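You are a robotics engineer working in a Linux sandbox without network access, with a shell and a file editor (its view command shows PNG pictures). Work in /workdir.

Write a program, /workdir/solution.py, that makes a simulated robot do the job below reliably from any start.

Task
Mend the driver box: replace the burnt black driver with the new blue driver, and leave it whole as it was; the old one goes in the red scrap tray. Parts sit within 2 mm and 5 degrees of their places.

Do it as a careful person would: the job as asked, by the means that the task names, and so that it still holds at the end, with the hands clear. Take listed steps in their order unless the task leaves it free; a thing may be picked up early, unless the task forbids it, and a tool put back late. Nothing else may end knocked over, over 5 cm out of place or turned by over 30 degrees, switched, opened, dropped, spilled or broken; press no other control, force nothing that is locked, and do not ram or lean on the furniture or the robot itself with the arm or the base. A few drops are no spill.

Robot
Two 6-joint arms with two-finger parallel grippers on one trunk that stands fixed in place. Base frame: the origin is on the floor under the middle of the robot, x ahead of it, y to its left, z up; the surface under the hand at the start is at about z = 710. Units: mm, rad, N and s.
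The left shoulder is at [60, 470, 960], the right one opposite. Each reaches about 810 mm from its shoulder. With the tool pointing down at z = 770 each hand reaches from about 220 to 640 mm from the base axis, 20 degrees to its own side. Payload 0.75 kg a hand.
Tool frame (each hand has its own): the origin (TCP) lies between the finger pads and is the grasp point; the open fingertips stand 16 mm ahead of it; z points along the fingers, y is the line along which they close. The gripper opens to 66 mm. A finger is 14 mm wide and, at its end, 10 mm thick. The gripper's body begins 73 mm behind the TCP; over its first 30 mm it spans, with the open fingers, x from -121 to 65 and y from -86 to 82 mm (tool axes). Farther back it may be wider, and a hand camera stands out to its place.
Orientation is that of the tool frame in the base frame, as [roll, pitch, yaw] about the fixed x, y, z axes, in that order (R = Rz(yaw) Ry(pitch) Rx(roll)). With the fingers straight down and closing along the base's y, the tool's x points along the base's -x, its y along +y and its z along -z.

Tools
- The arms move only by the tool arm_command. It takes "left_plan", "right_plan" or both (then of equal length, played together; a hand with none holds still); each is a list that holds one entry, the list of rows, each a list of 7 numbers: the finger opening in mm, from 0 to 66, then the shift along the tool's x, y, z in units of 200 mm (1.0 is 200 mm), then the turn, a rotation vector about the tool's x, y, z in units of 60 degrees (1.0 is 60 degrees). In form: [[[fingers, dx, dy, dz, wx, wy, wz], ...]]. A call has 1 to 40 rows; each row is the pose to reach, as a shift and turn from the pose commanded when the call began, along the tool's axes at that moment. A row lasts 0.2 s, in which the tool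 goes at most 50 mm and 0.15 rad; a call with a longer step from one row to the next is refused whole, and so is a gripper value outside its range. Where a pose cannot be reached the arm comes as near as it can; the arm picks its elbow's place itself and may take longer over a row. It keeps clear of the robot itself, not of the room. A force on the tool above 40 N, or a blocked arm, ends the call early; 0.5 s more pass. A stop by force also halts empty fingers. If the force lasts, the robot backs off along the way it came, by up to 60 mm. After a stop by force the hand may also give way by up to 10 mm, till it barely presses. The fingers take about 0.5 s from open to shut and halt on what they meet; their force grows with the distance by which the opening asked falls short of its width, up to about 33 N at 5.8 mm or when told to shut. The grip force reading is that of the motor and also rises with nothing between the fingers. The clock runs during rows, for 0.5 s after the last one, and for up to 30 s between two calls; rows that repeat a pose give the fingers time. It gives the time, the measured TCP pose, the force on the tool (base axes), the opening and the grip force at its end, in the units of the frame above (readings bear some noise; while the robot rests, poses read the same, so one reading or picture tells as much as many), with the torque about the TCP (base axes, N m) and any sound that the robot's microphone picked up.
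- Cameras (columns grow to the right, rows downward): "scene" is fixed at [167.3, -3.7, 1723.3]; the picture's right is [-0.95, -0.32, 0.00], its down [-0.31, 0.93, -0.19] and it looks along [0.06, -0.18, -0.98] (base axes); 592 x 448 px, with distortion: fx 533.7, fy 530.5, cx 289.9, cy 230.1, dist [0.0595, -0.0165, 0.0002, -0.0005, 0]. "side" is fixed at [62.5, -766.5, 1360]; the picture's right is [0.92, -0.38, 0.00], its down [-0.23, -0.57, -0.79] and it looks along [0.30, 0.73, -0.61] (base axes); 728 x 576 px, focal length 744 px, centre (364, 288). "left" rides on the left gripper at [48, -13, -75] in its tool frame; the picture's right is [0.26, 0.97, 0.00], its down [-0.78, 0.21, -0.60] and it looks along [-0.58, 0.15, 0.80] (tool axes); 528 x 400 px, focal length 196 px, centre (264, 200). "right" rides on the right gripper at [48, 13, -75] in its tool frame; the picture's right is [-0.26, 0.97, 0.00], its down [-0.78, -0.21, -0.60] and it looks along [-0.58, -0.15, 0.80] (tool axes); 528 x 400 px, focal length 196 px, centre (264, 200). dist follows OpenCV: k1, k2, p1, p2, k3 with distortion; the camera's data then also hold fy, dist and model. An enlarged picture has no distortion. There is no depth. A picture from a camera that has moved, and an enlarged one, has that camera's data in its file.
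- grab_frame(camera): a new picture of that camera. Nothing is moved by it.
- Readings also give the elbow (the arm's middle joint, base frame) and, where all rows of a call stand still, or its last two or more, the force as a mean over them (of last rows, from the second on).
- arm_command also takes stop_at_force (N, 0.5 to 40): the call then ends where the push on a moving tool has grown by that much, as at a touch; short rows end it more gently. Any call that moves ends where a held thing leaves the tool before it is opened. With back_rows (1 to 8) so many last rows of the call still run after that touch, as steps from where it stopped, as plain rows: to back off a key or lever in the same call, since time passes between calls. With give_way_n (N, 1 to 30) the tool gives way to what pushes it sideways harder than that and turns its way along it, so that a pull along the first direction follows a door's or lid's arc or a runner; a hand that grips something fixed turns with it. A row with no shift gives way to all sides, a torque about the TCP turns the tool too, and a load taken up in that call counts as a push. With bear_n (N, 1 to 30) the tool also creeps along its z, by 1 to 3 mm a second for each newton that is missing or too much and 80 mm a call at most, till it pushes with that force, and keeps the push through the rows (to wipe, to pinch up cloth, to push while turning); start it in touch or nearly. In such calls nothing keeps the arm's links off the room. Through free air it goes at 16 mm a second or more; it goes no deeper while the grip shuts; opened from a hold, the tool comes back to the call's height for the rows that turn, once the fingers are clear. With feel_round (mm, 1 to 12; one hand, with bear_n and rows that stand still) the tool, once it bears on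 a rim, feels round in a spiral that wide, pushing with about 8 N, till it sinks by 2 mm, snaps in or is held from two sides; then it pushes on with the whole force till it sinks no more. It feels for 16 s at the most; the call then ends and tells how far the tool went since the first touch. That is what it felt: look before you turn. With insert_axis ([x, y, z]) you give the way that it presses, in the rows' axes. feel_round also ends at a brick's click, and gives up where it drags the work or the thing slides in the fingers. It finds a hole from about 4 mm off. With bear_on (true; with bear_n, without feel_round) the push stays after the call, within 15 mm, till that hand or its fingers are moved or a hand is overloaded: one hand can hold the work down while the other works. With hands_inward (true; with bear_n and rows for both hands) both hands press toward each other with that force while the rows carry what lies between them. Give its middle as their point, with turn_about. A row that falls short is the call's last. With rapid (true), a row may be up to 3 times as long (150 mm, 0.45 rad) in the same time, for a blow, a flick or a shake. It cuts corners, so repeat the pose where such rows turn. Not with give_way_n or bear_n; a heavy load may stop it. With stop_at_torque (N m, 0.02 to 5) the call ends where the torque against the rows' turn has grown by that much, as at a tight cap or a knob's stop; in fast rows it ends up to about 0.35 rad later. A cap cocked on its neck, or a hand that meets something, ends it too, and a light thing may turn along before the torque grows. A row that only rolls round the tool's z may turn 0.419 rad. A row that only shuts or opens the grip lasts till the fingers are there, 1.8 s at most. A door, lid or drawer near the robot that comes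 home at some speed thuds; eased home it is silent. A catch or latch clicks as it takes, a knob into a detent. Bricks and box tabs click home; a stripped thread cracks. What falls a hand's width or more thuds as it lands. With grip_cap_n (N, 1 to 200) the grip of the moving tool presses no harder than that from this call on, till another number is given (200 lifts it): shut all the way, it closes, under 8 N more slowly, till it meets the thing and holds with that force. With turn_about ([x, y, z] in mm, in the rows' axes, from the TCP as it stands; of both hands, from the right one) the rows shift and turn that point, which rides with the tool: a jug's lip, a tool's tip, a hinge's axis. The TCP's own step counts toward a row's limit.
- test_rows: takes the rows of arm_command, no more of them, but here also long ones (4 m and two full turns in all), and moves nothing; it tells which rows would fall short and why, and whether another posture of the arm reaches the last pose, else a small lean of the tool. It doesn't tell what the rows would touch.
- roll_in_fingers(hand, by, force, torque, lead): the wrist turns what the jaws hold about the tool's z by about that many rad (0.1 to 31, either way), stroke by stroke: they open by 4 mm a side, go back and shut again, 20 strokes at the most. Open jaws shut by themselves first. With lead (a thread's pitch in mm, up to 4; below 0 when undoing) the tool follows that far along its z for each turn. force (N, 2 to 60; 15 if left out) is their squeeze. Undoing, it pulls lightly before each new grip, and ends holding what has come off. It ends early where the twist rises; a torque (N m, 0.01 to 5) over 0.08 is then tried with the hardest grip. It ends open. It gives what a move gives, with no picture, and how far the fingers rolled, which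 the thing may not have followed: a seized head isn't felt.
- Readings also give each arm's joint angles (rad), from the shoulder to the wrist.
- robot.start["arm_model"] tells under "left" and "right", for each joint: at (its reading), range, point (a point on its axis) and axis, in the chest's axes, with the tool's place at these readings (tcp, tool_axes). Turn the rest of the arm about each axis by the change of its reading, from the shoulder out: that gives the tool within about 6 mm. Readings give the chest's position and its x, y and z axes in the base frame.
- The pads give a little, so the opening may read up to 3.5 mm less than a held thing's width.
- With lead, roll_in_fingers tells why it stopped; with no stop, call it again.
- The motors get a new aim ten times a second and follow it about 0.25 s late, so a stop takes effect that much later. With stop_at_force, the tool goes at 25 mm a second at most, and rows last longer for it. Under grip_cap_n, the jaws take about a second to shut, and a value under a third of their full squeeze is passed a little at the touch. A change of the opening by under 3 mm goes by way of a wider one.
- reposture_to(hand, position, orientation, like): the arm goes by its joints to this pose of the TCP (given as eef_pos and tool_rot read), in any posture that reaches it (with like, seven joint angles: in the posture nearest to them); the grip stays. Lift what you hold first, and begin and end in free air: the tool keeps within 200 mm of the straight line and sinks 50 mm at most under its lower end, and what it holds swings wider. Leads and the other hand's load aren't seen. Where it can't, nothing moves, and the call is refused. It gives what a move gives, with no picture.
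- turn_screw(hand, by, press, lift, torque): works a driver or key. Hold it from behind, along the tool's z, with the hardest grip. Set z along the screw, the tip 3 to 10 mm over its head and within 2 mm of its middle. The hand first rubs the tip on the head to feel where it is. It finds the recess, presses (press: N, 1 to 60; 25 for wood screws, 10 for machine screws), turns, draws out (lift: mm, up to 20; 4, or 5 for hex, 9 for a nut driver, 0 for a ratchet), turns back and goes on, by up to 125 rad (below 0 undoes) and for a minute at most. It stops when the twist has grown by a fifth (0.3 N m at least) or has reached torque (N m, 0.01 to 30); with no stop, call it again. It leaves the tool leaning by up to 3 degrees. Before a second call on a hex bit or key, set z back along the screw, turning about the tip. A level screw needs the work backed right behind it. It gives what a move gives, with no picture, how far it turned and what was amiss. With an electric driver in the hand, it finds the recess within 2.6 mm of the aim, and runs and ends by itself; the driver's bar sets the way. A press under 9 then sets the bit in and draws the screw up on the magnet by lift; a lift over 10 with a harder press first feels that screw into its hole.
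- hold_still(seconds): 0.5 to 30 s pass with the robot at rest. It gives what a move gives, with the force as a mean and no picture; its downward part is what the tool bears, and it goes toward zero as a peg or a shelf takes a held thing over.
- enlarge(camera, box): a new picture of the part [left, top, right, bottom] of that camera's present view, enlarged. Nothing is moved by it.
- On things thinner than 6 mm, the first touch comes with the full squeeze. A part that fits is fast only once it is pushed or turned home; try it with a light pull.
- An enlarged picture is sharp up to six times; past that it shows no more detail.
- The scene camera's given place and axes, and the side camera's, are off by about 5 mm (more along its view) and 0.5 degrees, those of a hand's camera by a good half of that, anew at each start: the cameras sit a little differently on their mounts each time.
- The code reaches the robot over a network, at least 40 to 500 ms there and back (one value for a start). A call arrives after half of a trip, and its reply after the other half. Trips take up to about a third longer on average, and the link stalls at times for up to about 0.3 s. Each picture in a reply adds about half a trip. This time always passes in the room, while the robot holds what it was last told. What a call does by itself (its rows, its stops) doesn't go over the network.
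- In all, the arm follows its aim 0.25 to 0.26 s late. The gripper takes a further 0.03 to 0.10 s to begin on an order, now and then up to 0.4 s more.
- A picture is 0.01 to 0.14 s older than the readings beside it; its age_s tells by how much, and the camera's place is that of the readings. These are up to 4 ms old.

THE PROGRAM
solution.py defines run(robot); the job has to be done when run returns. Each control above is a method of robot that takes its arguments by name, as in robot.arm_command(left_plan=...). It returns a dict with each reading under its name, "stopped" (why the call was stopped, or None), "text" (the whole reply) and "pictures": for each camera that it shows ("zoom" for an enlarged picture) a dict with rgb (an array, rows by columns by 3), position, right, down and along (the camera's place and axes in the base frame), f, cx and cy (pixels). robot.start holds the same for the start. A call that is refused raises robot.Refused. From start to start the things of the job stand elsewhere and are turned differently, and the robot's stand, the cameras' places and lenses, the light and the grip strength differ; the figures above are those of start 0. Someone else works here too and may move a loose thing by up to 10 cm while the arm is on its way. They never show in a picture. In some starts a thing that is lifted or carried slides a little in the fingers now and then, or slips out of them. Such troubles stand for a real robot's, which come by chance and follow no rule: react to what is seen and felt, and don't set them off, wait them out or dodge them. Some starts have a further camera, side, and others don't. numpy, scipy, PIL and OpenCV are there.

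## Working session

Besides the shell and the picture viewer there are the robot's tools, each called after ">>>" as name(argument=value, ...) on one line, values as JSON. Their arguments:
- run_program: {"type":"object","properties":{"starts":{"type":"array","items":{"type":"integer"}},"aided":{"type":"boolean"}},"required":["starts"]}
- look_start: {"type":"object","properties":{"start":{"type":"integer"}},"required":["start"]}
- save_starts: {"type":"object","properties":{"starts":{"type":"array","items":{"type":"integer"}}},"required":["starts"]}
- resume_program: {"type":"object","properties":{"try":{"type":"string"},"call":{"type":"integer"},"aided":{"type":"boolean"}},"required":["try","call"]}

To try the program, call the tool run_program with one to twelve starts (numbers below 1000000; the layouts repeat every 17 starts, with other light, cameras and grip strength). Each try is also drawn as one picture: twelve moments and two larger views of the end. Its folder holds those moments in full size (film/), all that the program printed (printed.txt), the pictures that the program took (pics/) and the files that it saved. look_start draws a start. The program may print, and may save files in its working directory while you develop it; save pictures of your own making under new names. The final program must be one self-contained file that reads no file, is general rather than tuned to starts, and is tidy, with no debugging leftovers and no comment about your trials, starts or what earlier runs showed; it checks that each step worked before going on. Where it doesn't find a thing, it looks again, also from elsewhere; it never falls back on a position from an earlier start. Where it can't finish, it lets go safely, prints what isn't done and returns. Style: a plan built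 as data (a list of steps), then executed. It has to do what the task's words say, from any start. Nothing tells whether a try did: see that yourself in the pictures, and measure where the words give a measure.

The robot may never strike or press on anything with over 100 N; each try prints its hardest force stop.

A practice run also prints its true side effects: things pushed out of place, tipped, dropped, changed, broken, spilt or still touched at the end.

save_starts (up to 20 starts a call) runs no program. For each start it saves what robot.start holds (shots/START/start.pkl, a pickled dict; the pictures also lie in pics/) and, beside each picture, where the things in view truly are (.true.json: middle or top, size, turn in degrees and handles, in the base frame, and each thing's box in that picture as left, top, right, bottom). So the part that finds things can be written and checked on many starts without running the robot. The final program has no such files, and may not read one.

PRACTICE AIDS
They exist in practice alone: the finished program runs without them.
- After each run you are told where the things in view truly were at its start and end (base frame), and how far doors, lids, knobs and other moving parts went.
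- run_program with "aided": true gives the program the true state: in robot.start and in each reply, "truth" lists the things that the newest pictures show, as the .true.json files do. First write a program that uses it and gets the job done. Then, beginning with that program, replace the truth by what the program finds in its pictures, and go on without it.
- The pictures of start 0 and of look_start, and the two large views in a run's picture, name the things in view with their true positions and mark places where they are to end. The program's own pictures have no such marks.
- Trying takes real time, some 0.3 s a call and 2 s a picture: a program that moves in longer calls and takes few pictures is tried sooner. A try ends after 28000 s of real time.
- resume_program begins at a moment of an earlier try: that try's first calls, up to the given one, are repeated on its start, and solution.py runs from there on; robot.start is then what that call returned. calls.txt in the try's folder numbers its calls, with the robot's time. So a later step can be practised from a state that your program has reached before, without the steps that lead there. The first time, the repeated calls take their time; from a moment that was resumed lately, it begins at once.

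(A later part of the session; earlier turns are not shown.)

```bash
cd /workdir; cat src/g_planner.py
```

```text
# ---------------------------------------------------------------- choosing hands, grasps and ways

Carry = namedtuple("Carry", "hand grasp place final")
HOVER = 30.0
REGRASP_COST = 4.0
TIGHTEST = -0.25


@lru_cache
def hand_points(opening):
    """Points all over the hand (x, y, z, the room each needs, the further room it likes to have)."""
    points = []
    for back, side in product((0, 4, 9, 15, 22, 30, 40, 50, 60), (-1, 1)):
        xs = np.linspace(-5 - 0.4 * back, 5 + 0.19 * back + max(0.0, 0.4 * (back - 35)), 3)
        points += [(x, side * (opening / 2 + y), 16 - back) for x in xs for y in (0.1 * back, 1.7 + 0.46 * back)]
    points += product((-38, 26), np.linspace(-84, 84, 7), (-72, -95))
    points += [(x, y, z) for x, z in ((42, -80), (56, -74), (63, -85)) for y in (-20, 0, 20)]
    points += [(x, y, z) for x, z in ((-70, -105), (-110, -90), (-121, -106), (-78, -135)) for y in (-22, 0, 22)]
    points += product((-35, 35), (-40, 40), (-135, -180, -225))
    points = np.array(points, np.float32)
    back = np.minimum(16 - points[:, 2:], 110)
    return np.hstack([points, 0.5 + 0.06 * back, 2.5 + 0.15 * back])


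def part_points(part, T=np.eye(4), room=3.0):
    """The same for the outline of a part at a pose."""
    spans = [np.linspace(a, b, int((b - a) / 25) + 2) for a, b in zip(part.shape.corners[0], part.shape.corners[-1])]
    points = apply(T, list(product(*spans)))
    return np.hstack([points, np.full((len(points), 2), (room, 12.0))])


def room_left(poses, points, solids):
    """For each pose: 1 if the points have all the room they like, 0 if what they need, TIGHTEST if next to none."""
    poses, points = np.asarray(poses, np.float32), np.asarray(points, np.float32)
    extent = np.linalg.norm(points[:, :3], axis=1).max() + 25
    least = np.ones(len(poses), np.float32)
    for T, half in solids:
        local = inverse(T).astype(np.float32) @ poses
        near = np.flatnonzero(((np.abs(local[:, :3, 3]) - half).max(1) < extent) & (least >= TIGHTEST))
        for batch in np.array_split(near, len(near) // 2000 + 1):
            gaps = np.abs(local[batch, :3, :3] @ points[:, :3].T + local[batch, :3, 3:]) - np.float32(half)[:, None]
            least[batch] = np.minimum(least[batch], ((gaps.max(1) - points[:, 3]) / points[:, 4]).min(1, initial=1))
    return least


def own_platform(hand):
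    """The robot keeps a hand off its platform by that hand's readings."""
    return solid(pose(hand.bias[:3]), -500, 185, -999, 999, 0, 835)


def efforts(hand, poses, points, solids):
    """How hard each pose of the fingers is to take up from above; infinite if it can't be."""
    cost = np.full(len(poses), np.inf)
    able = np.flatnonzero(poses[:, 2, 2] < -0.45)
    if len(able):
        reads = hand.as_read(poses[able])
        strain = np.maximum(hand.chain.strain(reads), hand.chain.strain(raised(reads, HOVER)))
        able, strain = able[strain <= 1], strain[strain <= 1]
        room = room_left(poses[able], points, solids + [own_platform(hand)])
        cramp = np.where(room < TIGHTEST, np.inf, 2 * (1 - room) ** 2 + 30 * np.maximum(-room, 0))
        cost[able] = 2 * strain ** 2 + cramp + 1 + poses[able, 2, 2]
    return cost + 2.5 * sum(apart(poses, T) < 25 for T in hand.misgivings)


def pressing_efforts(hand, place, grasps):
    """An arm that is nearly stretched gives way too much to press a part home well."""
    spans = hand.chain.span(hand.as_read(place @ np.array([grasp.pose for grasp in grasps])))
    return 0.4 * np.maximum(np.linalg.norm(spans, axis=-1) + 40 - hand.chain.upper_arm - hand.chain.forearm, 0)


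def grasp_efforts(hand, places, grasps, solids):
    """The efforts of holding a part at each place (rows) with each grasp (columns)."""
    costs = np.empty((len(places), len(grasps)))
    for opening in {grasp.opening for grasp in grasps}:
        columns = [k for k, grasp in enumerate(grasps) if grasp.opening == opening]
        poses = np.array(places)[:, None] @ np.array([grasps[k].pose for k in columns])
        each = efforts(hand, poses.reshape(-1, 4, 4), hand_points(opening), solids)
        costs[:, columns] = each.reshape(len(places), -1)
    return costs


def free_places(bench, part, rests, most):
    """Poses for a part on free spots of the table near the box."""
    spots = bench.table[np.argsort(np.linalg.norm(bench.table - bench.box[:2, 3], axis=1))]
    poses = np.array([[flat_pose(x, y, TABLE_Z, yaw) for yaw in np.radians(range(0, 360, 30))] for x, y in spots])
    if not len(poses):
        return []
    room = room_left(poses.reshape(-1, 4, 4), part_points(part, room=15.0), bench.solids(part)[1:])
    free = room.reshape(len(spots), -1) >= 0
    if part is bench.hood:
        for end in -55, 55:
            ends = (poses @ (0, end, 0, 1))[..., None, :2]
            free &= np.linalg.norm(ends - spots, axis=-1).min(-1) < 25
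    free[np.cumsum(free.any(1)) > most] = False
    return [T @ rest for T in poses[free] for rest in rests]


def pinches(T):
    """Grasps for a driver at a pose in a cramped place: by what is uppermost of it, from any side."""
    points, grasps = apply(T, DRIVER_OUTLINE.points), []
    top = apply(T, NEW_DRIVER.points)[:, 2].max()
    for depth, heading in product((6.0, 10.0), np.radians(range(-180, 180, 10))):
        axes = turn((0, 0, heading))
        upper = points[points[:, 2] > top - depth - 2] @ axes
        middle = axes @ (upper.min(0) + upper.max(0)) / 2
        width = 2 * np.ceil(np.ptp(upper[:, 1]) / 2)
        askew = np.arccos(np.abs(axes[:, 1] @ T[:3, :3]).max())
        for tilt in np.radians(range(-40, 41, 10)):
            pad = *middle[:2], top - depth + 5 * np.cos(tilt) + 5 * abs(np.sin(tilt))
            cost = 10 + 4 * askew + 2 * tilt ** 2 - 0.3 * depth
            grasps.append(Grasp(inverse(T) @ grasp_pose(pad, heading, tilt), width, width + 6, cost, False))
    return grasps


def plan_carry(bench, hands, part, goals, goal_costs=0.0, plug=False):
    """The first carry of the cheapest way to bring a part to one of the goals, with stops to change the grip."""
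    solids, start = bench.solids(part), bench.pose_of(part)
    grasps = list(part.grasps)
    if part.hand:
        grasps.append(part.grasp._replace(pose=inverse(part.hold)))
    elif part is not bench.hood and not part.plugged:
        further = pinches(start)
        costs = np.min([grasp_efforts(hand, [start], further, solids)[0] for hand in hands], 0)
        grasps += likeliest(((-cost - g.cost, g) for cost, g in zip(costs, further) if np.isfinite(cost)), 30)
    own, weak = np.array([g.cost for g in grasps]), np.where([g.firm for g in grasps], 0, np.inf)

    def table(places):
        return np.array([grasp_efforts(hand, places, grasps, solids) for hand in hands])

    if part.hand:
        take = np.full((len(hands), len(grasps)), np.inf)
        take[hands.index(part.hand), -1] = 0
    else:
        take = table([start])[:, 0] + own + (weak if part.plugged else 0)
    finish = table(goals) + np.reshape(goal_costs, (-1, 1))
    if plug:
        finish += weak + own + [[pressing_efforts(hand, goal, grasps) for goal in goals] for hand in hands]
    places, onward = list(goals), finish
    if (take + finish.min(1)).min() > REGRASP_COST + 1 and np.isfinite(take).any():
        rests, leans = (part.stops[:1], []) if start[2, 2] > 0.7 else (part.stops, part.leans)
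        rests = rests + [rest for rest in part.rests[len(part.stops):] if rest[2, :3] @ start[2, :3] > 0.95]
        stops = free_places(bench, part, rests + leans, 24)
        if stops:
            at_stops = table(stops) + np.array([[length((T - bench.box)[:2, 3]) / 400] for T in stops])
            kind = np.arange(len(stops)) % len(rests + leans)
            leaning = kind >= len(rests)
            places += stops
            for _ in range(3):
                from_stop = (at_stops + own + onward.min(1)[:, None]).min((0, 2))
                from_stop = from_stop[np.arange(len(stops)) - kind * leaning] + 0.3 * leaning
                onward = np.concatenate([finish, at_stops + from_stop[:, None] + REGRASP_COST], 1)
    turning = np.array([length(turn_vector(inverse(start) @ place)) for place in places])
    total = take[:, None] + onward + 0.25 * turning[:, None]
    if not np.isfinite(total.min()):
        part.doubted = True
        raise Trouble(f"no hand can carry the {part.name} from where it is")
    h, p, g = np.unravel_index(total.argmin(), total.shape)
    return Carry(hands[h], grasps[g], places[p], p < len(goals))


def plan_lookout(bench, hands, point, distance, facing=None):
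    """A hand and a pose from which its camera has a point in the free part of its picture."""
    angles = list(product(np.radians(range(-180, 180, 15)), np.radians(range(-20, 50, 10))))
    costs, choices = [], []
    for hand in hands:
        eye = apply(inverse(hand.fingers), hand.camera.eye)
        seen = eye + distance * (0.9 * hand.camera.axes[2] - 0.42 * hand.camera.axes[1])
        poses = np.array([pose(point, pointing_down(*pair)) @ pose(-seen) for pair in angles])
        askew = 0 if facing is None else 3 * (1 - np.cos(np.array(angles)[:, 0] - facing))
        turning = 0.1 * np.abs(hand.chain.joints(hand.as_read(poses)) - hand.joints).max(1)
        leaning = 3 * (1 + poses[:, 2, 2])
        costs += list(efforts(hand, poses, hand_points(OPEN), bench.solids()) + askew + turning + leaning)
        choices += [(hand, T) for T in poses]
    if not np.isfinite(min(costs)):
        raise Trouble("no hand can get a view of the place")
    return choices[int(np.argmin(costs))]


def loaded_points(opening, load):
    points = hand_points(round(opening))
    return np.vstack([points, part_points(load, load.hold)]) if load else points


def plan_sidestep(bench, load, above):
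    """A pose beside a given one, from which a hand's camera sees past its load what is below that one."""
    hand = load.hand
    poses = np.array([above @ pose((0, hand.camera.eye[1] + aside, 0)) for aside in (-75, 75, -45, 45, 0)])
    costs = efforts(hand, poses, loaded_points(hand.width, load), bench.solids(load)) + (0, 0, 3, 3, 9)
    return poses[costs.argmin()] if np.isfinite(costs.min()) else above


def plan_way(bench, hand, goal, load=None, opening=None):
    """Poses that lead the fingers up from where they are, over all things and down to a goal."""
    points = loaded_points(max(hand.width, opening or 0), load)
    solids, ends, ways = bench.solids(load) + [own_platform(hand)], (hand.pose, goal), []
    for level, pull_in in product((BOARD_Z + 55, BOARD_Z + 110, BOARD_Z + 190), (0, 70, 150)):
        tops = [raised(T, max(0.0, level - apply(T, points[:, :3])[:, 2].min())) for T in ends]
        knots = [hand.chain.joints(hand.as_read(T)) for T in tops]
        if pull_in:
            inward = [hand.chain.shoulder[:2] - T[:2, 3] for T in tops]
            near = [shifted(T, (*(pull_in * way / length(way)), 0)) for T, way in zip(tops, inward)]
            knots[1:1] = [hand.chain.joints(hand.as_read(T)) for T in near]
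        way = [ends[0], tops[0]]
        for a, b in zip(knots, knots[1:]):
            count = int(np.ceil(np.abs((b - a) * (4.5, 4.5, 3.5, 2, 2, 1.1)).max() / 0.26)) + 1
            way += [hand.as_seen(hand.chain.forward(q)[0]) for q in np.linspace(a, b, count + 1)[1:-1]]
        way += [tops[1], goal]
        dense = np.array([T for A, B in zip(way, way[1:]) for T in between(A, B, 12.0, 0.1)])
        room = room_left(dense[np.minimum(*(apart(dense, T) for T in ends)) > 20], points, solids).min(initial=1)
        ways.append((min(room, 0.4), -len(ways), way[1:]))
        if room >= 0.4:
            break
    room, _, way = max(ways, key=lambda entry: entry[:2])
    if room < TIGHTEST - 0.05:
        raise Trouble(f"the {hand.side} hand has no free way")
    return way
```

```bash
cd /workdir; cat src/a_geometry.py src/c_models.py src/e_hand.py
```

```text
from collections import namedtuple
from copy import copy
from functools import lru_cache
from itertools import product

import cv2
import numpy as np
from scipy.spatial import ConvexHull
from scipy.spatial.transform import Rotation

# ---------------------------------------------------------------- poses (4 x 4 matrices, mm)

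UP = np.array([0.0, 0.0, 1.0])


def turn(vector):
    return Rotation.from_rotvec(vector).as_matrix()


def turn_vector(matrix):
    return Rotation.from_matrix(matrix[:3, :3]).as_rotvec()


def pose(position=(0, 0, 0), rotation=None):
    T = np.eye(4)
    T[:3, 3] = position
    if rotation is not None:
        T[:3, :3] = rotation
    return T


def flat_pose(x, y, z, yaw=0.0):
    return pose((x, y, z), turn((0, 0, yaw)))


def inverse(T):
    return pose(-T[:3, :3].T @ T[:3, 3], T[:3, :3].T)


def apply(T, points):
    return np.asarray(points, float) @ T[:3, :3].T + T[:3, 3]


def shifted(T, shift):
    return pose(shift) @ T


def raised(T, height):
    return shifted(T, (0, 0, height))


def nudged(T, twist, about=None):
    """T shifted by twist[:3] and turned by twist[3:] (base axes) about a point, by default its origin."""
    about = T[:3, 3] if about is None else about
    R = turn(twist[3:])
    return pose(about + twist[:3] - R @ about, R) @ T


def twist_between(A, B, point=(0, 0, 0)):
    """The shift of a point of A's frame, and the turn, that take A to B (base axes)."""
    return np.r_[apply(B, point) - apply(A, point), turn_vector(B[:3, :3] @ A[:3, :3].T)]


def between(A, B, reach, angle):
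    """Evenly spaced poses after A up to B, no farther apart than reach (mm) and angle (rad)."""
    twist = twist_between(A, B)
    count = max(1, int(np.ceil(max(length(twist[:3]) / reach, length(twist[3:]) / angle))))
    return [nudged(A, twist * (k + 1) / count) for k in range(count)]


def apart(poses, T):
    """Roughly how far things of a hand's size at some poses are from one at another."""
    return (np.abs(poses - T)[:, :3] @ (60, 60, 60, 1)).max(1)


def yaw_of(T):
    return np.arctan2(T[1, 0], T[0, 0])


def on_level(T, z):
    return flat_pose(*T[:2, 3], z, yaw_of(T))


def length(vector):
    return float(np.linalg.norm(vector))


def likeliest(rated, count):
    """The best few of some pairs (rating, thing), without their ratings."""
    return [thing for _, thing in sorted(rated, key=lambda entry: -entry[0])[:count]]


# ---------------------------------------------------------------- the things of the job (mm)

TABLE_Z = 710.0
BOARD_Z = TABLE_Z + 42.0
TRAY_FLOOR = 4.0
SLOTS = (-57.0, -19.0, 19.0, 57.0)
SEAT_Z = 3.0
PIN_LENGTH = 5.9
SINK_MIDDLE = 1.05
DRIVER_HEIGHT = 24.75
HOOD_HEIGHT = 35.0


def driver_blocks(burnt=False, pins=True):
    """A driver stands on the tips of its pins; its yellow end points along -x."""
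    sink, board = (DARK, DARK) if burnt else (BLUE, RED)
    blocks = [(-11.95, 11.95, -9, 9, 8.4, 9.9, board, True),
              (-11.95, -6.85, -9, 9, 9.9, 9.95, YELLOW, True),
              (-11, -7.4, -1.8, 1.8, 9.9, 11.2, SCREEN, False),
              (-5.85, 7.95, -6.46, 6.46, 9.9, 13.4, sink, True)]
    blocks += [(-5.85, 7.95, y - 0.68, y + 0.68, 13.4, DRIVER_HEIGHT, sink, True) for y in np.linspace(-5.78, 5.78, 5)]
    for y in (-6.35, 6.35):
        blocks.append((-10.2, 10.2, y - 1.27, y + 1.27, PIN_LENGTH, 8.4, DARK, True))
        if pins:
            blocks.append((-9.3, 9.3, y - 0.4, y + 0.4, 0, PIN_LENGTH, SCREEN, False))
    return blocks


def placed(blocks, x, y, z):
    return [tuple(np.add(b[:6], (x, x, y, y, z, z))) + b[6:] for b in blocks]


@lru_cache
def box_shape(drivers):
    """The box's origin is the middle of its board. drivers: "good", "unknown" or None for each slot."""
    blocks = [(-55, 55, -100, 100, -42, -1.6, METAL, False), (-49.8, 49.8, -94.6, 94.6, -1.6, 0, GREEN, True)]
    blocks += [(-20.2, 20.2, y - 2.35, y + 2.35, 0, 8.2, DARK, True) for y in (-78.8, 78.8)]
    for y, driver in zip(SLOTS, drivers):
        slot = [(-18.1, -12.95, -9.6, 9.6, 0, 0.05, YELLOW, True),
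                (33.15, 43.05, -13, 3.9, 0, 8.75, WHITE, True),
                (34, 43, 8, 17, 0, 11.3, SCREEN, False)]
        slot += [(-11.5, 11.5, row - 2.3, row + 2.3, 0, 8.55, DARK, True) for row in (-6.35, 6.35)]
        if driver == "unknown":
            slot.append((-12.5, 12.5, -9.5, 9.5, 8.6, SEAT_Z + DRIVER_HEIGHT, SCREEN, False))
        elif driver:
            slot += placed(driver_blocks(pins=False), 0, 0, SEAT_Z)
        blocks += placed(slot, 0, y, 0)
    return Shape(blocks)


def hood_blocks(slots=True):
    """The hood stands on its open side, with its slotted top up."""
    x, y, z = 21.6, 82.6, HOOD_HEIGHT - 2.4
    blocks = [(-24, 24, -85, 85, z, HOOD_HEIGHT, WHITE, True), (-x, x, -y, y, z - 0.03, z, SHADE, False)]
    for side in (-1, 1):
        blocks += [(*sorted((side * x, side * 24)), -85, 85, 0, z, WHITE, True),
                   (-x, x, *sorted((side * y, side * 85)), 0, z, WHITE, True),
                   (side * x - 0.03, side * x + 0.03, -y, y, 0.03, z, SHADE, False),
                   (-x, x, side * y - 0.03, side * y + 0.03, 0.03, z, SHADE, False)]
    return blocks + [(-15, 15, y - 2, y + 2, z - 0.06, HOOD_HEIGHT + 0.03, HOLE, slots) for y in range(-70, 71, 10)]


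def finger_shape(opening, material=DARK):
    """The last 30 mm of both fingers, about the point between their pads."""
    hulls = []
    for side in (-1, 1):
        corners = []
        for back in (0, 30):
            front, rear = 4.94 + 0.19 * back, -4.94 - 0.36 * back
            inner, outer = opening / 2 - 0.17 + 0.106 * back, opening / 2 + 1.51 + 0.458 * back
            outline = ((front, inner), (front, outer), (rear, outer), (rear, inner))
            corners += [(x, side * (y + 0.011 * x), 16 - back + 0.043 * x) for x, y in outline]
        edges = [(i, (i + 1) % 4) for i in range(4)] + [(i, i + 4) for i in range(4)]
        hulls.append((np.array(corners), material, edges))
    return Shape(hulls=hulls)


def finger_screen(opening):
    """All that the fingers may hide from their own camera."""
    hulls = []
    for side in (-1, 1):
        corners = []
        for back, inner, outer, front, rear in ((-0.6, -0.6, 2.2, 5.4, -5.6), (30, 2.2, 16.5, 11.2, -17),
                                                (45, 3.5, 36, 19, -40), (70, 5, 50, 24, -70)):
            corners += [(x, side * (opening / 2 + y), 16 - back) for x in (front, rear) for y in (inner, outer)]
        hulls += [(np.array(corners[k:k + 8]), SCREEN, []) for k in (0, 4, 8)]
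    return Shape(hulls=hulls)


def tray_shape(x, y, height):
    walls = [(s * x - 1.5, s * x + 1.5, -y, y, 0, height, METAL, False) for s in (-1, 1)]
    walls += [(-x, x, s * y - 1.5, s * y + 1.5, 0, height, METAL, False) for s in (-1, 1)]
    return Shape(walls + [(-x, x, -y, y, 0, TRAY_FLOOR, METAL, False)])


SCRAP_TRAY = tray_shape(48.5, 53.5, 25)
SPARES_TRAY = tray_shape(38.5, 43.5, 9)
PLATFORM = Shape([(-500, 188, -999, 999, TABLE_Z, 835, NOTHING, False)])
NEW_DRIVER = Shape(driver_blocks(), spacing=0.5)
BURNT_DRIVER = Shape(driver_blocks(burnt=True), spacing=0.5)
DRIVER_OUTLINE = Shape([block[:7] + (True,) for block in driver_blocks()])
HOOD = Shape(hood_blocks())
CLOSED_BOX = Shape(box_shape((None,) * 4).blocks + hood_blocks())
OUTLINES = {HOOD: Shape(hood_blocks(slots=False)),
            CLOSED_BOX: Shape(box_shape((None,) * 4).blocks + hood_blocks(slots=False))}


def ring(x, y, z):
    return [(x, y, z), (-x, y, z), (-x, -y, z), (x, -y, z), (x, y, z)]


def on_leaflet(*points):
    """Points of the leaflet's sheet, each given by how far it is to the left and up from the middle of its foot."""
    return [(up * np.sin(LEAFLET_LEAN), left, up * np.cos(LEAFLET_LEAN)) for left, up in points]


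LEAFLET_LEAN = 0.468
BOX_PATTERN = pattern(GREEN, [[(28, -90, 0), (-45, -90, 0), (-45, 90, 0), (28, 90, 0)], [(-32, -85, 0), (-32, 85, 0)],
                              [(47, -90, 0), (47, 90, 0)]],
                      [ring(60, 105, 0), ring(14, 76, HOOD_HEIGHT), [(38, -62, 7), (38, 60, 7)]])
HOOD_PATTERN = pattern(BUSY, [ring(21, 83, HOOD_HEIGHT), ring(21, 83, 14)], [ring(48, 108, 14)], 9.0)
SCRAP_PATTERN = pattern(RED, [ring(44, 49, 25), ring(30, 35, 14)], [ring(60, 65, 25), ring(60, 65, 0)], 8.0)
SPARES_PATTERN = pattern(GREEN, [ring(35, 40, 7), ring(20, 25, 7)], [ring(47, 52, 7)], 8.0)
LEAFLET_PATTERN = pattern(
    GREEN, [on_leaflet((178, 215), (90, 188)), on_leaflet((165, 232), (85, 212)), on_leaflet((42, 212), (-46, 187)),
            on_leaflet((-88, 207), (-178, 183)), on_leaflet((174, 82), (48, 43), (28, 86)),
            on_leaflet((-18, 29), (-183, 29), (-183, 104), (-18, 104), (-18, 29))],
    [on_leaflet((195, 150), (-195, 150)), on_leaflet((195, 285), (-195, 285)), on_leaflet((3, 15), (3, 130)),
     on_leaflet((155, 110), (55, 82)), on_leaflet((-35, 66), (-170, 66)), on_leaflet((190, 45), (90, 15)),
     on_leaflet((200, 20), (200, 270)), on_leaflet((-202, 20), (-202, 270))])
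LEAFLET = Shape(hulls=[(np.array([(x, y, z) for x, z in ((-12, 0), (134, 285), (200, 0)) for y in (-220, 220)]),
                        NOTHING, [])])


def resting(blocks, axis, degrees):
    """A part's pose when it has rolled over by an angle and lies on a level surface."""
    R = turn(np.radians(degrees) * np.eye(3)[axis])
    corners = np.array([corner for b in blocks for corner in product(b[0:2], b[2:4], b[4:6])])
    middle = R @ (corners.min(0) + corners.max(0)) / 2
    return pose((*-middle[:2], -(corners @ R[2]).min()), R)


DRIVER_STOPS = [resting(driver_blocks(), *roll) for roll in ((0, 0), (0, 99.7), (0, -99.7), (1, 105), (1, -112.3))]
DRIVER_RESTS = DRIVER_STOPS + [resting(driver_blocks(), *roll) for roll in [*product((0, 1), (-74, 74)), (0, 180)]]
DRIVER_LEANS = [resting(driver_blocks(), *roll) for roll in ((0, 15), (0, -15), (1, 20), (1, -20))]
HOOD_STOPS = [resting(hood_blocks(), 0, degrees) for degrees in (0, 90, -90)]
HOOD_ROLLS = [resting(hood_blocks(), 1, degrees) for degrees in range(0, 360, 30)]
HOOD_RESTS = HOOD_STOPS + HOOD_ROLLS[3::3]


# ---------------------------------------------------------------- one arm with its gripper and camera

OPEN, SHUT = 66.0, 0.0
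PARKING_Z = TABLE_Z + 310.0


class Trouble(Exception):
    """Something did not go as meant."""


def backed(T, distance):
    """The fingers' pose moved as nearly upward as it can be without moving along their closing line."""
    up = UP - T[2, 1] * T[:3, 1]
    return shifted(T, distance * up / length(up))


class Hand:
    """Moves the fingers to poses in the room as the hand's own camera sees it.

    The joints are soft and stick, so each rests somewhere in a band about its aim. The middles and widths of the
    bands are learnt from the readings, and the aim runs ahead of each joint by what that joint lags.
    misgivings are poses at which something has failed, and which are therefore chosen less readily.
    """

    USUAL_FINGERS = pose((3.7, 0.0, -1.5))
    HALF_BANDS = np.array([3.0, 20.0, 5.0, 3.5, 5.5, 3.5]) * 1e-3
    STIFFNESS = np.array([100.0, 150.0, 170.0, 80.0, 80.0, 15.0]) * 1e3

    def __init__(self, robot, side):
        self.robot, self.side = robot, side
        self.chain = Chain(robot.start, side)
        self.take_readings(robot.start)
        self.camera = View(robot.start["pictures"][side]).carried(inverse(self.reading))
        self.aim = self.reading.copy()
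        self.opening = min(OPEN, self.width)
        self.fingers, self.finger_views = self.USUAL_FINGERS, []
        self.bias = np.zeros(6)
        self.play = np.stack([np.zeros(6), self.HALF_BANDS], 1)
        self.doubt = np.array([np.diag([0.02, 0.2 * half]) ** 2 for half in self.HALF_BANDS])
        self.heard = ""
        self.misgivings = []

    def take_readings(self, reply):
        own = {key[len(self.side) + 1:]: value for key, value in reply.items() if key.startswith(self.side + "_")}
        self.reading = pose(own["eef_pos"], Rotation.from_euler("xyz", own["tool_rot"]).as_matrix())
        self.width, self.upthrust = own["grip_width"], own["ft_force"][2]

    @property
    def joints(self):
        return self.chain.joints(self.reading)

    @property
    def latched(self):
        """Whether, of the sounds of a catch, that of its taking was heard last."""
        return self.heard.rfind("snap") > self.heard.rfind("pop")

    @property
    def pose(self):
        """Where the fingers are in the room: the reading, put right by what the camera has shown."""
        return self.as_seen(self.reading)

    @property
    def empty(self):
        return self.width < 6

    def as_seen(self, reading):
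        return nudged(reading @ self.fingers, self.bias)

    def as_read(self, T):
        """What the arm reads with the fingers at a pose, or at each of an array of poses."""
        T = np.array(T)
        T[..., :3, :3] = turn(-self.bias[3:]) @ T[..., :3, :3]
        T[..., :3, 3] -= self.bias[:3]
        return T @ inverse(self.fingers)

    def correct(self, change):
        """Take in that the fingers, and all that their camera has just shown, really lie off by a change."""
        self.bias = twist_between(self.reading @ self.fingers, change @ self.pose)

    def picture(self, points=None):
        """A view in the tool's frame; with points, an enlarged one of the part that holds them. The arm creeps on
        a little after a move, so the camera's place also renews the reading."""
        if points is None:
            view = View(self.robot.grab_frame(camera=self.side)["pictures"][self.side])
        else:
            view = View(enlarged(self.robot, self.side, self.camera.carried(self.pose @ inverse(self.fingers)), points))
        self.reading = view.frame @ inverse(self.camera.frame)
        return view.carried(inverse(self.reading))

    def look(self, points=None):
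        view = self.picture(points).carried(self.pose @ inverse(self.fingers))
        view.screens = [(finger_screen(self.width), self.pose)]
        return view

    def find_fingers(self):
        """The camera sits a little differently each time; pictures of the open fingers before several
        backgrounds tell how. Each call adds one."""
        shape, usual = finger_shape(OPEN), self.USUAL_FINGERS
        outline = apply(self.pose @ inverse(self.fingers) @ usual, list(product((-18, 14), (-48, 48), (-12, 26))))
        self.finger_views.append(self.picture(outline))
        shifts = np.array(list(product(np.arange(-10.0, 11.0), repeat=3)))
        contrast = sum(edge_contrast(shape, usual, view, shifts, 1.0) for view in self.finger_views)
        fits = []
        for _ in range(6):
            shift = shifts[contrast.argmax()]
            contrast[np.abs(shifts - shift).max(1) < 2.5] = -np.inf
            fits.append(fit_shape(shape, shifted(usual, shift), self.finger_views, (1.5, 1, 0.6, 0.6),
                                  [3] * 3 + [0.003] * 3))
        fit = max(fits, key=lambda fit: fit.share)
        if fit.share > 0.6:
            self.fingers = fit.pose

    def command(self, control, **arguments):
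        try:
            reply = control(**arguments)
        except self.robot.Refused as refusal:
            raise Trouble(f"the {self.side} arm refuses: {refusal}") from None
        self.take_readings(reply)
        self.heard += str(reply.get("heard", ""))
        return reply

    def send(self, aims, opening):
        """Command a string of aims, cut into such rows and calls as the robot takes."""
        rows = [T for A, B in zip([self.aim] + aims, aims) for T in between(A, B, 48.0, 0.145)]
        self.opening = float(opening)
        for first in range(0, len(rows), 40):
            batch = rows[first:first + 40]
            steps = [inverse(self.aim) @ aim for aim in batch]
            plan = [[self.opening, *(s[:3, 3] / 200).tolist(), *(turn_vector(s) / np.radians(60)).tolist()]
                    for s in steps]
            reply = self.command(self.robot.arm_command, **{self.side + "_plan": [plan]})
            self.aim = batch[-1]
            stopped = reply["stopped"] or "out of reach" in reply["text"] and "cannot reach that far"
            if stopped:
                self.aim = self.reading
                angles = Rotation.from_matrix(self.aim[:3, :3]).as_euler("xyz")
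                self.command(self.robot.reposture_to, hand=self.side, position=self.aim[:3, 3].tolist(),
                             orientation=angles.tolist())
                raise Trouble(f"the {self.side} arm stopped: {stopped}")

    def aim_for(self, reading, heading, force=0.0):
        """The aim that brings the joints, each moving one way (heading), to a reading against a downward force."""
        J = self.chain.forward(self.chain.joints(reading))[1]
        return nudged(reading, J @ (heading * self.play[:, 1] - self.play[:, 0] + J[2] * force / self.STIFFNESS))

    def move(self, *poses, opening=None, pace=40.0, touching=False):
        """Go through poses in straight lines, by pace (mm) a row. The joints' lags are learnt where the fingers
        end free and near the table; high above it the joints bear another load."""
        last, setout, upthrust = self.reading, self.joints, self.upthrust
        heading, extreme, aims = np.zeros(6), setout, []
        for goal in map(self.as_read, poses):
            for T in between(last, goal, pace, min(0.13, pace / 150)):
                joints = self.chain.joints(T)
                turned = np.abs(joints - extreme) > 1e-3
                heading = np.where(turned, np.sign(joints - extreme), heading)
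                extreme = np.where(turned, joints, extreme)
                aims.append(self.aim_for(T, heading))
            last = goal
        self.send(aims + aims[-1:] * (1 if pace < 15 else 3), self.opening if opening is None else opening)
        if not touching and self.upthrust < max(upthrust, 3) + 4 and self.reading[2, 3] < PARKING_Z - 35:
            self.learn_play(heading, length(self.joints - setout))

    def push(self, goal, force):
        """Slowly build up a force (N, upward) on what holds the fingers at or short of a pose."""
        reading = self.as_read(goal)
        rates = self.chain.joints(raised(reading, np.sign(force))) - self.chain.joints(reading)
        aims = between(self.aim, self.aim_for(reading, np.clip(rates / 3e-4, -1, 1), force), 2.5, 0.02)
        self.send(aims + aims[-1:], self.opening)

    def learn_play(self, heading, travel):
        lag = self.joints - self.chain.joints(self.aim)
        for j in range(6):
            self.doubt[j] += np.diag([0.03 * travel + 3e-4, 0.1 * travel * self.HALF_BANDS[j] + 1e-4]) ** 2
            sense = np.array([1.0, -heading[j]])
            noise = 3e-3 + (0 if heading[j] else self.play[j, 1])
            gain = self.doubt[j] @ sense / (sense @ self.doubt[j] @ sense + noise ** 2)
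            self.play[j] += gain * (lag[j] - sense @ self.play[j])
            self.doubt[j] -= np.outer(gain, sense @ self.doubt[j])
        self.play[:, 1] = np.clip(self.play[:, 1], 0.6 * self.HALF_BANDS, 1.6 * self.HALF_BANDS)

    def descend(self, goal):
        """Come down to a pose, again if the sticking joints leave the fingers off it. A light touch at the
        very end does no harm."""
        lead, free = np.zeros(3), max(self.upthrust, 1.5)
        for misses in range(4):
            if misses:
                self.move(backed(goal, 14), pace=8)
            self.move(shifted(goal, lead), pace=5)
            miss, touching = (self.pose - goal)[:3, 3], self.upthrust > free + 5
            if touching and (miss[2] > 4 or length(miss[:2]) > 3):
                self.move(backed(goal, 40), pace=10, touching=True)
                raise Trouble(f"the {self.side} fingers meet something on their way down")
            if length(miss * (1, 1, 0.6 * (not touching))) < 1.5:
                return
            lead = np.clip(lead - 0.7 * miss * (1, 1, not touching), -3, 3)

    def ease(self):
        """Stop pushing: aim each joint at the middle of its band, where it gives way to both sides alike."""
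        self.move(self.pose, pace=10, touching=True)

    def grip(self, opening):
        self.send([self.aim] * 4, opening)


def enlarged(robot, camera, view, points):
    """A sharper picture of the part of a camera's view that holds the points."""
    pixels = np.clip(view.project(points)[0], 0, view.size)
    share = np.clip((np.ptp(pixels, axis=0) / view.size).max(), 1 / 6, 0.95)
    half = np.floor(share * view.size / 2)
    middle = np.round(np.clip((pixels.min(0) + pixels.max(0)) / 2, half, view.size - half))
    return robot.enlarge(camera=camera, box=[int(v) for v in np.r_[middle - half, middle + half]])["pictures"]["zoom"]
```

```bash
cd /workdir; cat src/i_job.py
```

```text
# ---------------------------------------------------------------- handling


def moved(A, B):
    twist = twist_between(A, B)
    return length(twist[:3]) > 12 or length(twist[3:]) > 0.15


class Job:
    def __init__(self, robot):
        self.hands = [Hand(robot, side) for side in ("left", "right")]
        self.cameras = [FixedCamera(robot, name) for name in ("scene", "side") if name in robot.start["pictures"]]
        self.bench = Bench()

    # ------------------------------------------------------------ going about

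    def load(self, hand):
        """The part that a hand holds. One that has left the fingers is noted as lost."""
        for part in self.bench.parts:
            if part.hand is hand:
                if not hand.empty:
                    return part
                part.last_pose, part.hand = hand.pose @ part.hold, None
                raise Trouble(f"the {part.name} slipped out of the fingers")

    def go(self, hand, goal, opening=None):
        hand.move(*plan_way(self.bench, hand, goal, self.load(hand), opening), opening=opening)
        self.load(hand)

    def park(self, hand):
        side = 1 if hand.side == "left" else -1
        place = pose((300, 340 * side, PARKING_Z), pointing_down(-side * np.radians(50), np.radians(25)))
        if length((hand.pose - place)[:3, 3]) > 45:
            self.go(hand, place)

    def travel(self, hand, goal, opening=None):
        """Take a hand to a pose, with the other one out of the way."""
        self.park(self.hands[hand is self.hands[0]])
        self.go(hand, goal, opening)

    def look_from_above(self, point, distance, facing=None):
        free = [hand for hand in self.hands if not self.load(hand)]
        hand, lookout = plan_lookout(self.bench, free, point, distance, facing)
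        self.travel(hand, lookout, OPEN)
        return hand

    # ------------------------------------------------------------ looking

    def survey(self):
        """Find the box, sight each free hand on it, and find the trays, the leaflet and the bare table."""
        bench = self.bench
        for hand in self.hands:
            self.park(hand)
        for camera in self.cameras + self.hands:
            views = [camera.look()]
            fit = find_box(bench, views[0], *WHOLE_BENCH)
            if fit is not None:
                break
        else:
            raise Trouble("the box is nowhere to be seen")
        bench.box = on_level(fit.pose, BOARD_Z)
        bench.table = bare_table(bench, views[0])
        for hand in self.hands:
            if not self.load(hand):
                self.travel(hand, plan_lookout(bench, [hand], bench.box[:3, 3], 280, 0.0)[1], OPEN)
                if len(hand.finger_views) < 3:
                    hand.find_fingers()
                views.append(see_box(bench, hand, hand.look()))
        bench.scrap_tray = bench.spares_tray = bench.leaflet = None
        bench.scrap_tray = find_flat(bench, SCRAP_PATTERN, views, *WHOLE_BENCH)
        bench.spares_tray = find_flat(bench, SPARES_PATTERN, views, *WHOLE_BENCH)
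        bench.leaflet = find_flat(bench, LEAFLET_PATTERN, views, *WHOLE_BENCH, np.radians(range(-45, 46, 3)))

    def search(self, part):
        """Find a part whose place isn't known: with the fixed cameras, then with the hands from place to place."""
        bench = self.bench
        if part.last_pose is None:
            part.last_pose = bench.box
        for hand in self.hands:
            self.park(hand)
        before = part.last_pose
        if any(find_loose(bench, part, camera.sighted(bench), 450) for camera in self.cameras):
            part.confirmed = not moved(before, part.pose)
            return
        for x, y, facing in ((0, 0, None), (60, 0, np.pi / 2), (60, 0, -np.pi / 2), (0, 180, None), (0, -180, None)):
            point = np.array([*(part.last_pose[:2, 3] + (x, y)), TABLE_Z])
            if find_loose(bench, part, self.look_from_above(point, 260, facing), 450):
                return
        raise Trouble(f"the {part.name} is nowhere to be seen")

    def observe(self, hand, part):
        """Renew a part's pose from a hand that is near it. From some sides a part hardly shows; it is then taken
        to be where the fixed cameras have seen it again."""
        bench = self.bench
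        if part.plugged or part is not bench.hood and over(CLOSED_BOX, bench.box, part.pose[:3, 3]):
            see_box(bench, hand, hand.look())
        if not part.plugged and not find_loose(bench, part, hand, 140) and not part.confirmed:
            part.doubted = True
            raise Trouble(f"the {part.name} is not where it was")

    def close_view(self, part, hand):
        """A view of a part near its home, with enough of the box to tell where that is."""
        if part is self.bench.hood:
            return hand.look()
        nearby = apply(self.bench.box @ part.home, list(product((-25, 45), (-45, 45), (0, 20))))
        return hand.look(np.vstack([nearby, apply(self.bench.pose_of(part), part.shape.corners)]))

    def offset(self, part):
        """Measure how far a held part is from its home, along and about the box's axes."""
        bench, hand = self.bench, part.hand
        self.load(hand)
        view = self.close_view(part, hand)
        if not see_hold(bench, part, view):
            raise Trouble(f"the {part.name} sits badly in the fingers")
        see_box(bench, hand, view, (5, 3, 2, 1, 0.6))
        return twist_between(part.home, inverse(bench.box) @ bench.pose_of(part))

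    # ------------------------------------------------------------ taking and leaving

    def reach_for(self, part, hand, grasp):
        """Bring the open fingers round a part. Tells whether it lay where it was thought to."""
        expected = self.bench.pose_of(part)
        top = apply(expected, part.shape.corners)[:, 2].max()
        for distance in max(60.0, top + 40 - (expected @ grasp.pose)[2, 3]), 24.0:
            goal = backed(self.bench.pose_of(part) @ grasp.pose, distance)
            if distance > 24:
                self.travel(hand, goal, grasp.opening)
            else:
                hand.move(goal, pace=12)
            self.observe(hand, part)
            if moved(expected, self.bench.pose_of(part)):
                return False
        hand.descend(self.bench.pose_of(part) @ grasp.pose)
        return True

    def take(self, part, hand, grasp):
        hand.ease()
        hand.grip(SHUT)
        if not (grasp.width - 4 if grasp.firm else 8) < hand.width < grasp.width + 2:
            width = hand.width
            self.withdraw(hand, grasp.opening)
            raise Trouble(f"the fingers shut to {width:.0f} mm, which is not on the {part.name}")
        resting_at = self.bench.pose_of(part)
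        part.hand, part.grasp, part.hold = hand, grasp, squared(inverse(grasp.pose))
        part.plugged, part.pose = False, None
        if over(CLOSED_BOX, self.bench.box, resting_at[:3, 3]):
            self.unplug(part)
        hand.move(raised(resting_at @ grasp.pose, 40), pace=10, touching=True)
        self.load(hand)

    def unplug(self, part):
        """Pull harder bit by bit, so that the hand doesn't fly up when the part lets go."""
        hand, gripped = part.hand, part.hand.pose
        hand.heard = ""
        for pull in 4, 7, 10, 13, 17, 22:
            hand.push(gripped, pull)
            self.load(hand)
            if "pop" in hand.heard or hand.pose[2, 3] > gripped[2, 3] + 6:
                return
        part.hand, part.plugged = None, True
        hand.ease()
        self.withdraw(hand, part.grasp.opening)
        raise Trouble(f"the {part.name} does not come off")

    def withdraw(self, hand, opening):
        hand.grip(opening)
        hand.move(raised(hand.pose, 45), pace=10, touching=True)

    def let_go(self, part):
        hand = part.hand
        part.pose = part.last_pose = self.bench.pose_of(part)
        part.hand, part.doubted = None, False
        self.withdraw(hand, part.grasp.opening)

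    def set_down(self, part, place):
        """Lower a held part till the surface bears it, and let go."""
        hand = part.hand
        goal = place @ inverse(part.hold)
        hand.move(raised(goal, 12), pace=10)
        for depth in (4, 9, 14, 19):
            hand.move(raised(goal, -depth), pace=4, touching=True)
            self.load(hand)
            if hand.pose[2, 3] > goal[2, 3] - depth + 2.5:
                break
        hand.ease()
        self.let_go(part)
        part.pose = part.last_pose = self.bench.settled(part, part.pose)

    def plug_in(self, part):
        """Lower a held part onto its home till it touches squarely, then push till it clicks. The catch is weak,
        so the hand keeps leaning on the part a little till the fingers are open."""
        bench, hand = self.bench, part.hand

        def over_home(x, y, z):
            return bench.box @ pose((x, y, z)) @ part.home @ inverse(part.hold)

        lead, may_have_slid = np.zeros(2), True
        for _ in range(8):
            hand.move(over_home(*lead, part.touch + 9), pace=8)
            if may_have_slid:
                self.offset(part)
            hand.heard = ""
            hand.move(over_home(*lead, part.touch - 2), pace=4, touching=True)
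            miss = self.offset(part)
            may_have_slid = square = np.all(np.abs(miss[[0, 1, 3, 4, 5]]) < part.leeway)
            if square:
                for force in 8, 13, 18:
                    if not attempt(hand.push, over_home(*miss[:2], 0), -force) or hand.latched:
                        break
                hand.push(hand.pose, -0.5)
                if hand.latched:
                    return self.let_go(part)
            lead -= 0.7 * np.clip(miss[:2], -3, 3)
        raise Trouble(f"the {part.name} does not go in")

    def check_seated(self, part, hand):
        bench, part.plugged = self.bench, True
        view = see_box(bench, hand, self.close_view(part, hand))
        fitting = fit_slotted if part is bench.hood else fit_shape
        home = bench.box @ part.home
        fit = fitting(part.shape, home, [view], (3, 2, 1, 0.6), [2] * 3 + [0.04] * 3, bench.bodies(part))
        off = twist_between(home, fit.pose)
        if not hand.latched or fit.share < 0.5 or length(off[:3]) > 2 or length(off[3:]) > np.radians(5):
            part.plugged = False
            raise Trouble(f"the {part.name} is not fast in its place")

    def pick_up(self, part, hand, grasp):
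        try:
            if self.reach_for(part, hand, grasp):
                self.take(part, hand, grasp)
        except Trouble:
            part.doubted = True
            raise
        finally:
            part.confirmed = False
        self.check_hold(part)

    def check_hold(self, part):
        """The burnt driver is as dark as the fingers, and need not land precisely."""
        if part.hand and part is not self.bench.burnt:
            see_hold(self.bench, part, part.hand.look(apply(self.bench.pose_of(part), part.shape.corners * 1.5)))

    def put_away(self, part, place, may_leave=None):
        hand = part.hand
        self.travel(hand, raised(place @ inverse(part.hold), part.hover))
        if not may_leave or may_leave(hand):
            self.check_hold(part)
            self.set_down(part, place)
            self.observe(hand, part)

    def put_home(self, part):
        """The hood hides the box from the hand that holds it, so that hand first looks from beside it."""
        bench, hand = self.bench, part.hand

        def above():
            return raised(bench.box @ part.home @ inverse(part.hold), part.hover)

        if part is bench.hood:
            self.travel(hand, plan_sidestep(bench, part, above()))
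            see_box(bench, hand, hand.look(), (16, 12, 8, 5, 3, 2, 1, 0.6))
        self.travel(hand, above())
        expected = bench.box
        self.offset(part)
        if not moved(expected, bench.box):
            self.plug_in(part)
            self.check_seated(part, hand)

    def bring(self, part, goals, arrived, plug=False, may_leave=None):
        """Carry a part to one of the places that goals() gives with their costs, changing the grip if need be,
        till arrived() says that it is there."""
        bench = self.bench
        for _ in range(16):
            if part.missing:
                self.search(part)
            if not part.hand and arrived():
                return
            hand, grasp, place, final = plan_carry(bench, self.hands, part, *goals(), plug)
            held, target = part.hand, (place if part.hand else bench.pose_of(part)) @ grasp.pose
            try:
                if not held:
                    self.pick_up(part, hand, grasp)
                elif final and plug:
                    self.put_home(part)
                else:
                    self.put_away(part, place, final and may_leave)
            except Trouble:
                if not (held and hand.empty):
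                    hand.misgivings.append(target)
                raise
        raise Trouble(f"the {part.name} does not get to its place")

    def plug(self, part):
        self.bring(part, lambda: ([self.bench.box @ part.home], 0.0), lambda: part.plugged, plug=True)

    # ------------------------------------------------------------ the steps

    def look_round(self):
        for hand in self.hands:
            if not hand.finger_views:
                hand.find_fingers()
                self.park(hand)
                hand.find_fingers()
        for camera in self.cameras:
            camera.view = camera.look()
        self.survey()
        self.search(self.bench.spare)

    def take_hood_off(self):
        bench, hood = self.bench, self.bench.hood

        def goals():
            places = free_places(bench, hood, hood.stops[:1], 60)
            if not places:
                raise Trouble("the table has no room for the hood")
            xy = np.array(places)[:, :2, 3]
            to_spare, to_box = (np.linalg.norm(xy - T[:2, 3], axis=1) for T in (bench.spare.last_pose, bench.box))
            return places, np.maximum(0, 190 - to_spare) / 40 + to_box / 300 + np.maximum(0, 170 - abs(xy[:, 1])) / 100

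        def stands_aside():
            T = bench.pose_of(hood)
            return T[2, 2] > 0.98 and room_left([T], part_points(hood, room=6.0), bench.solids(hood)[1:])[0] >= 0

        self.bring(hood, goals, stands_aside)

    def find_burnt_driver(self):
        see_slots(self.bench, self.look_from_above(self.bench.box[:3, 3], 200, yaw_of(self.bench.box)))

    def scrap_burnt_driver(self):
        bench, burnt = self.bench, self.bench.burnt

        def tray():
            if bench.scrap_tray is None:
                raise Trouble("the scrap tray is nowhere to be seen")
            return bench.scrap_tray

        def goals():
            spots = list(product(((0, 0), (-12, 0), (12, 0), (0, -15), (0, 15)), range(0, 360, 30), burnt.rests))
            return ([tray() @ flat_pose(*xy, TRAY_FLOOR, np.radians(yaw)) @ rest for xy, yaw, rest in spots],
                    [length(xy) / 20 + 2 * (1 - rest[2, 2]) for xy, _, rest in spots])

        def lies_in_tray():
            middle = apply(inverse(tray()) @ bench.pose_of(burnt), BURNT_DRIVER.middle)
            return bool(np.all(middle < (42, 47, 30)) and np.all(middle[:2] > (-42, -47)))

        def tray_is_below(hand):
            expected, bench.scrap_tray = tray(), None
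            bench.scrap_tray = find_flat(bench, SCRAP_PATTERN, [hand.look()], expected[:2, 3], (140, 140))
            return length((tray() - expected)[:3, 3]) < 12

        self.bring(burnt, goals, lies_in_tray, may_leave=tray_is_below)

    def fit_new_driver(self):
        self.plug(self.bench.spare)

    def put_hood_back(self):
        self.plug(self.bench.hood)

    def clear_hands(self):
        for hand in self.hands:
            self.park(hand)

    # ------------------------------------------------------------ when something has gone wrong

    def free_hands(self):
        """Note what the hands have lost, and lift them away from the things."""
        for hand in self.hands:
            attempt(self.load, hand)
            if hand.pose[2, 3] < BOARD_Z + 70:
                opening = hand.opening if self.load(hand) else min(OPEN, max(hand.opening, hand.width + 8))
                hand.ease()
                hand.grip(opening)
                hand.move(raised(hand.pose, 35), pace=10, touching=True)

    def find_lost_parts(self):
        for part in self.bench.parts:
            if part.last_pose is not None and part.missing:
                self.search(part)

    def recover(self):
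        for remedy in self.free_hands, self.find_lost_parts, self.survey:
            attempt(remedy)

    def lay_down(self, part):
        places = free_places(self.bench, part, part.rests, 24)
        self.put_away(part, plan_carry(self.bench, self.hands, part, places).place)

    def give_up(self):
        attempt(self.free_hands)
        for part in self.bench.parts:
            for _ in range(2):
                if part.hand:
                    attempt(self.lay_down, part)
        attempt(self.clear_hands)


def attempt(action, *arguments):
    """Do something, and tell whether it worked."""
    try:
        action(*arguments)
    except Trouble as trouble:
        print(f"trouble: {trouble}")
        return False
    return True


PLAN = [("find the box, the trays and the new driver", Job.look_round),
        ("take the hood off and set it down", Job.take_hood_off),
        ("find the burnt driver", Job.find_burnt_driver),
        ("put the burnt driver in the scrap tray", Job.scrap_burnt_driver),
        ("plug the new driver in", Job.fit_new_driver),
        ("put the hood back", Job.put_hood_back),
        ("move the hands clear", Job.clear_hands)]
ATTEMPTS = 7


def run(robot):
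    job = Job(robot)
    for number, (words, step) in enumerate(PLAN):
        for failures in range(ATTEMPTS):
            if failures:
                job.recover()
            if attempt(step, job):
                print(f"done: {words}")
                break
        else:
            job.give_up()
            print("not done: " + "; ".join(words for words, _ in PLAN[number:]))
            return
```

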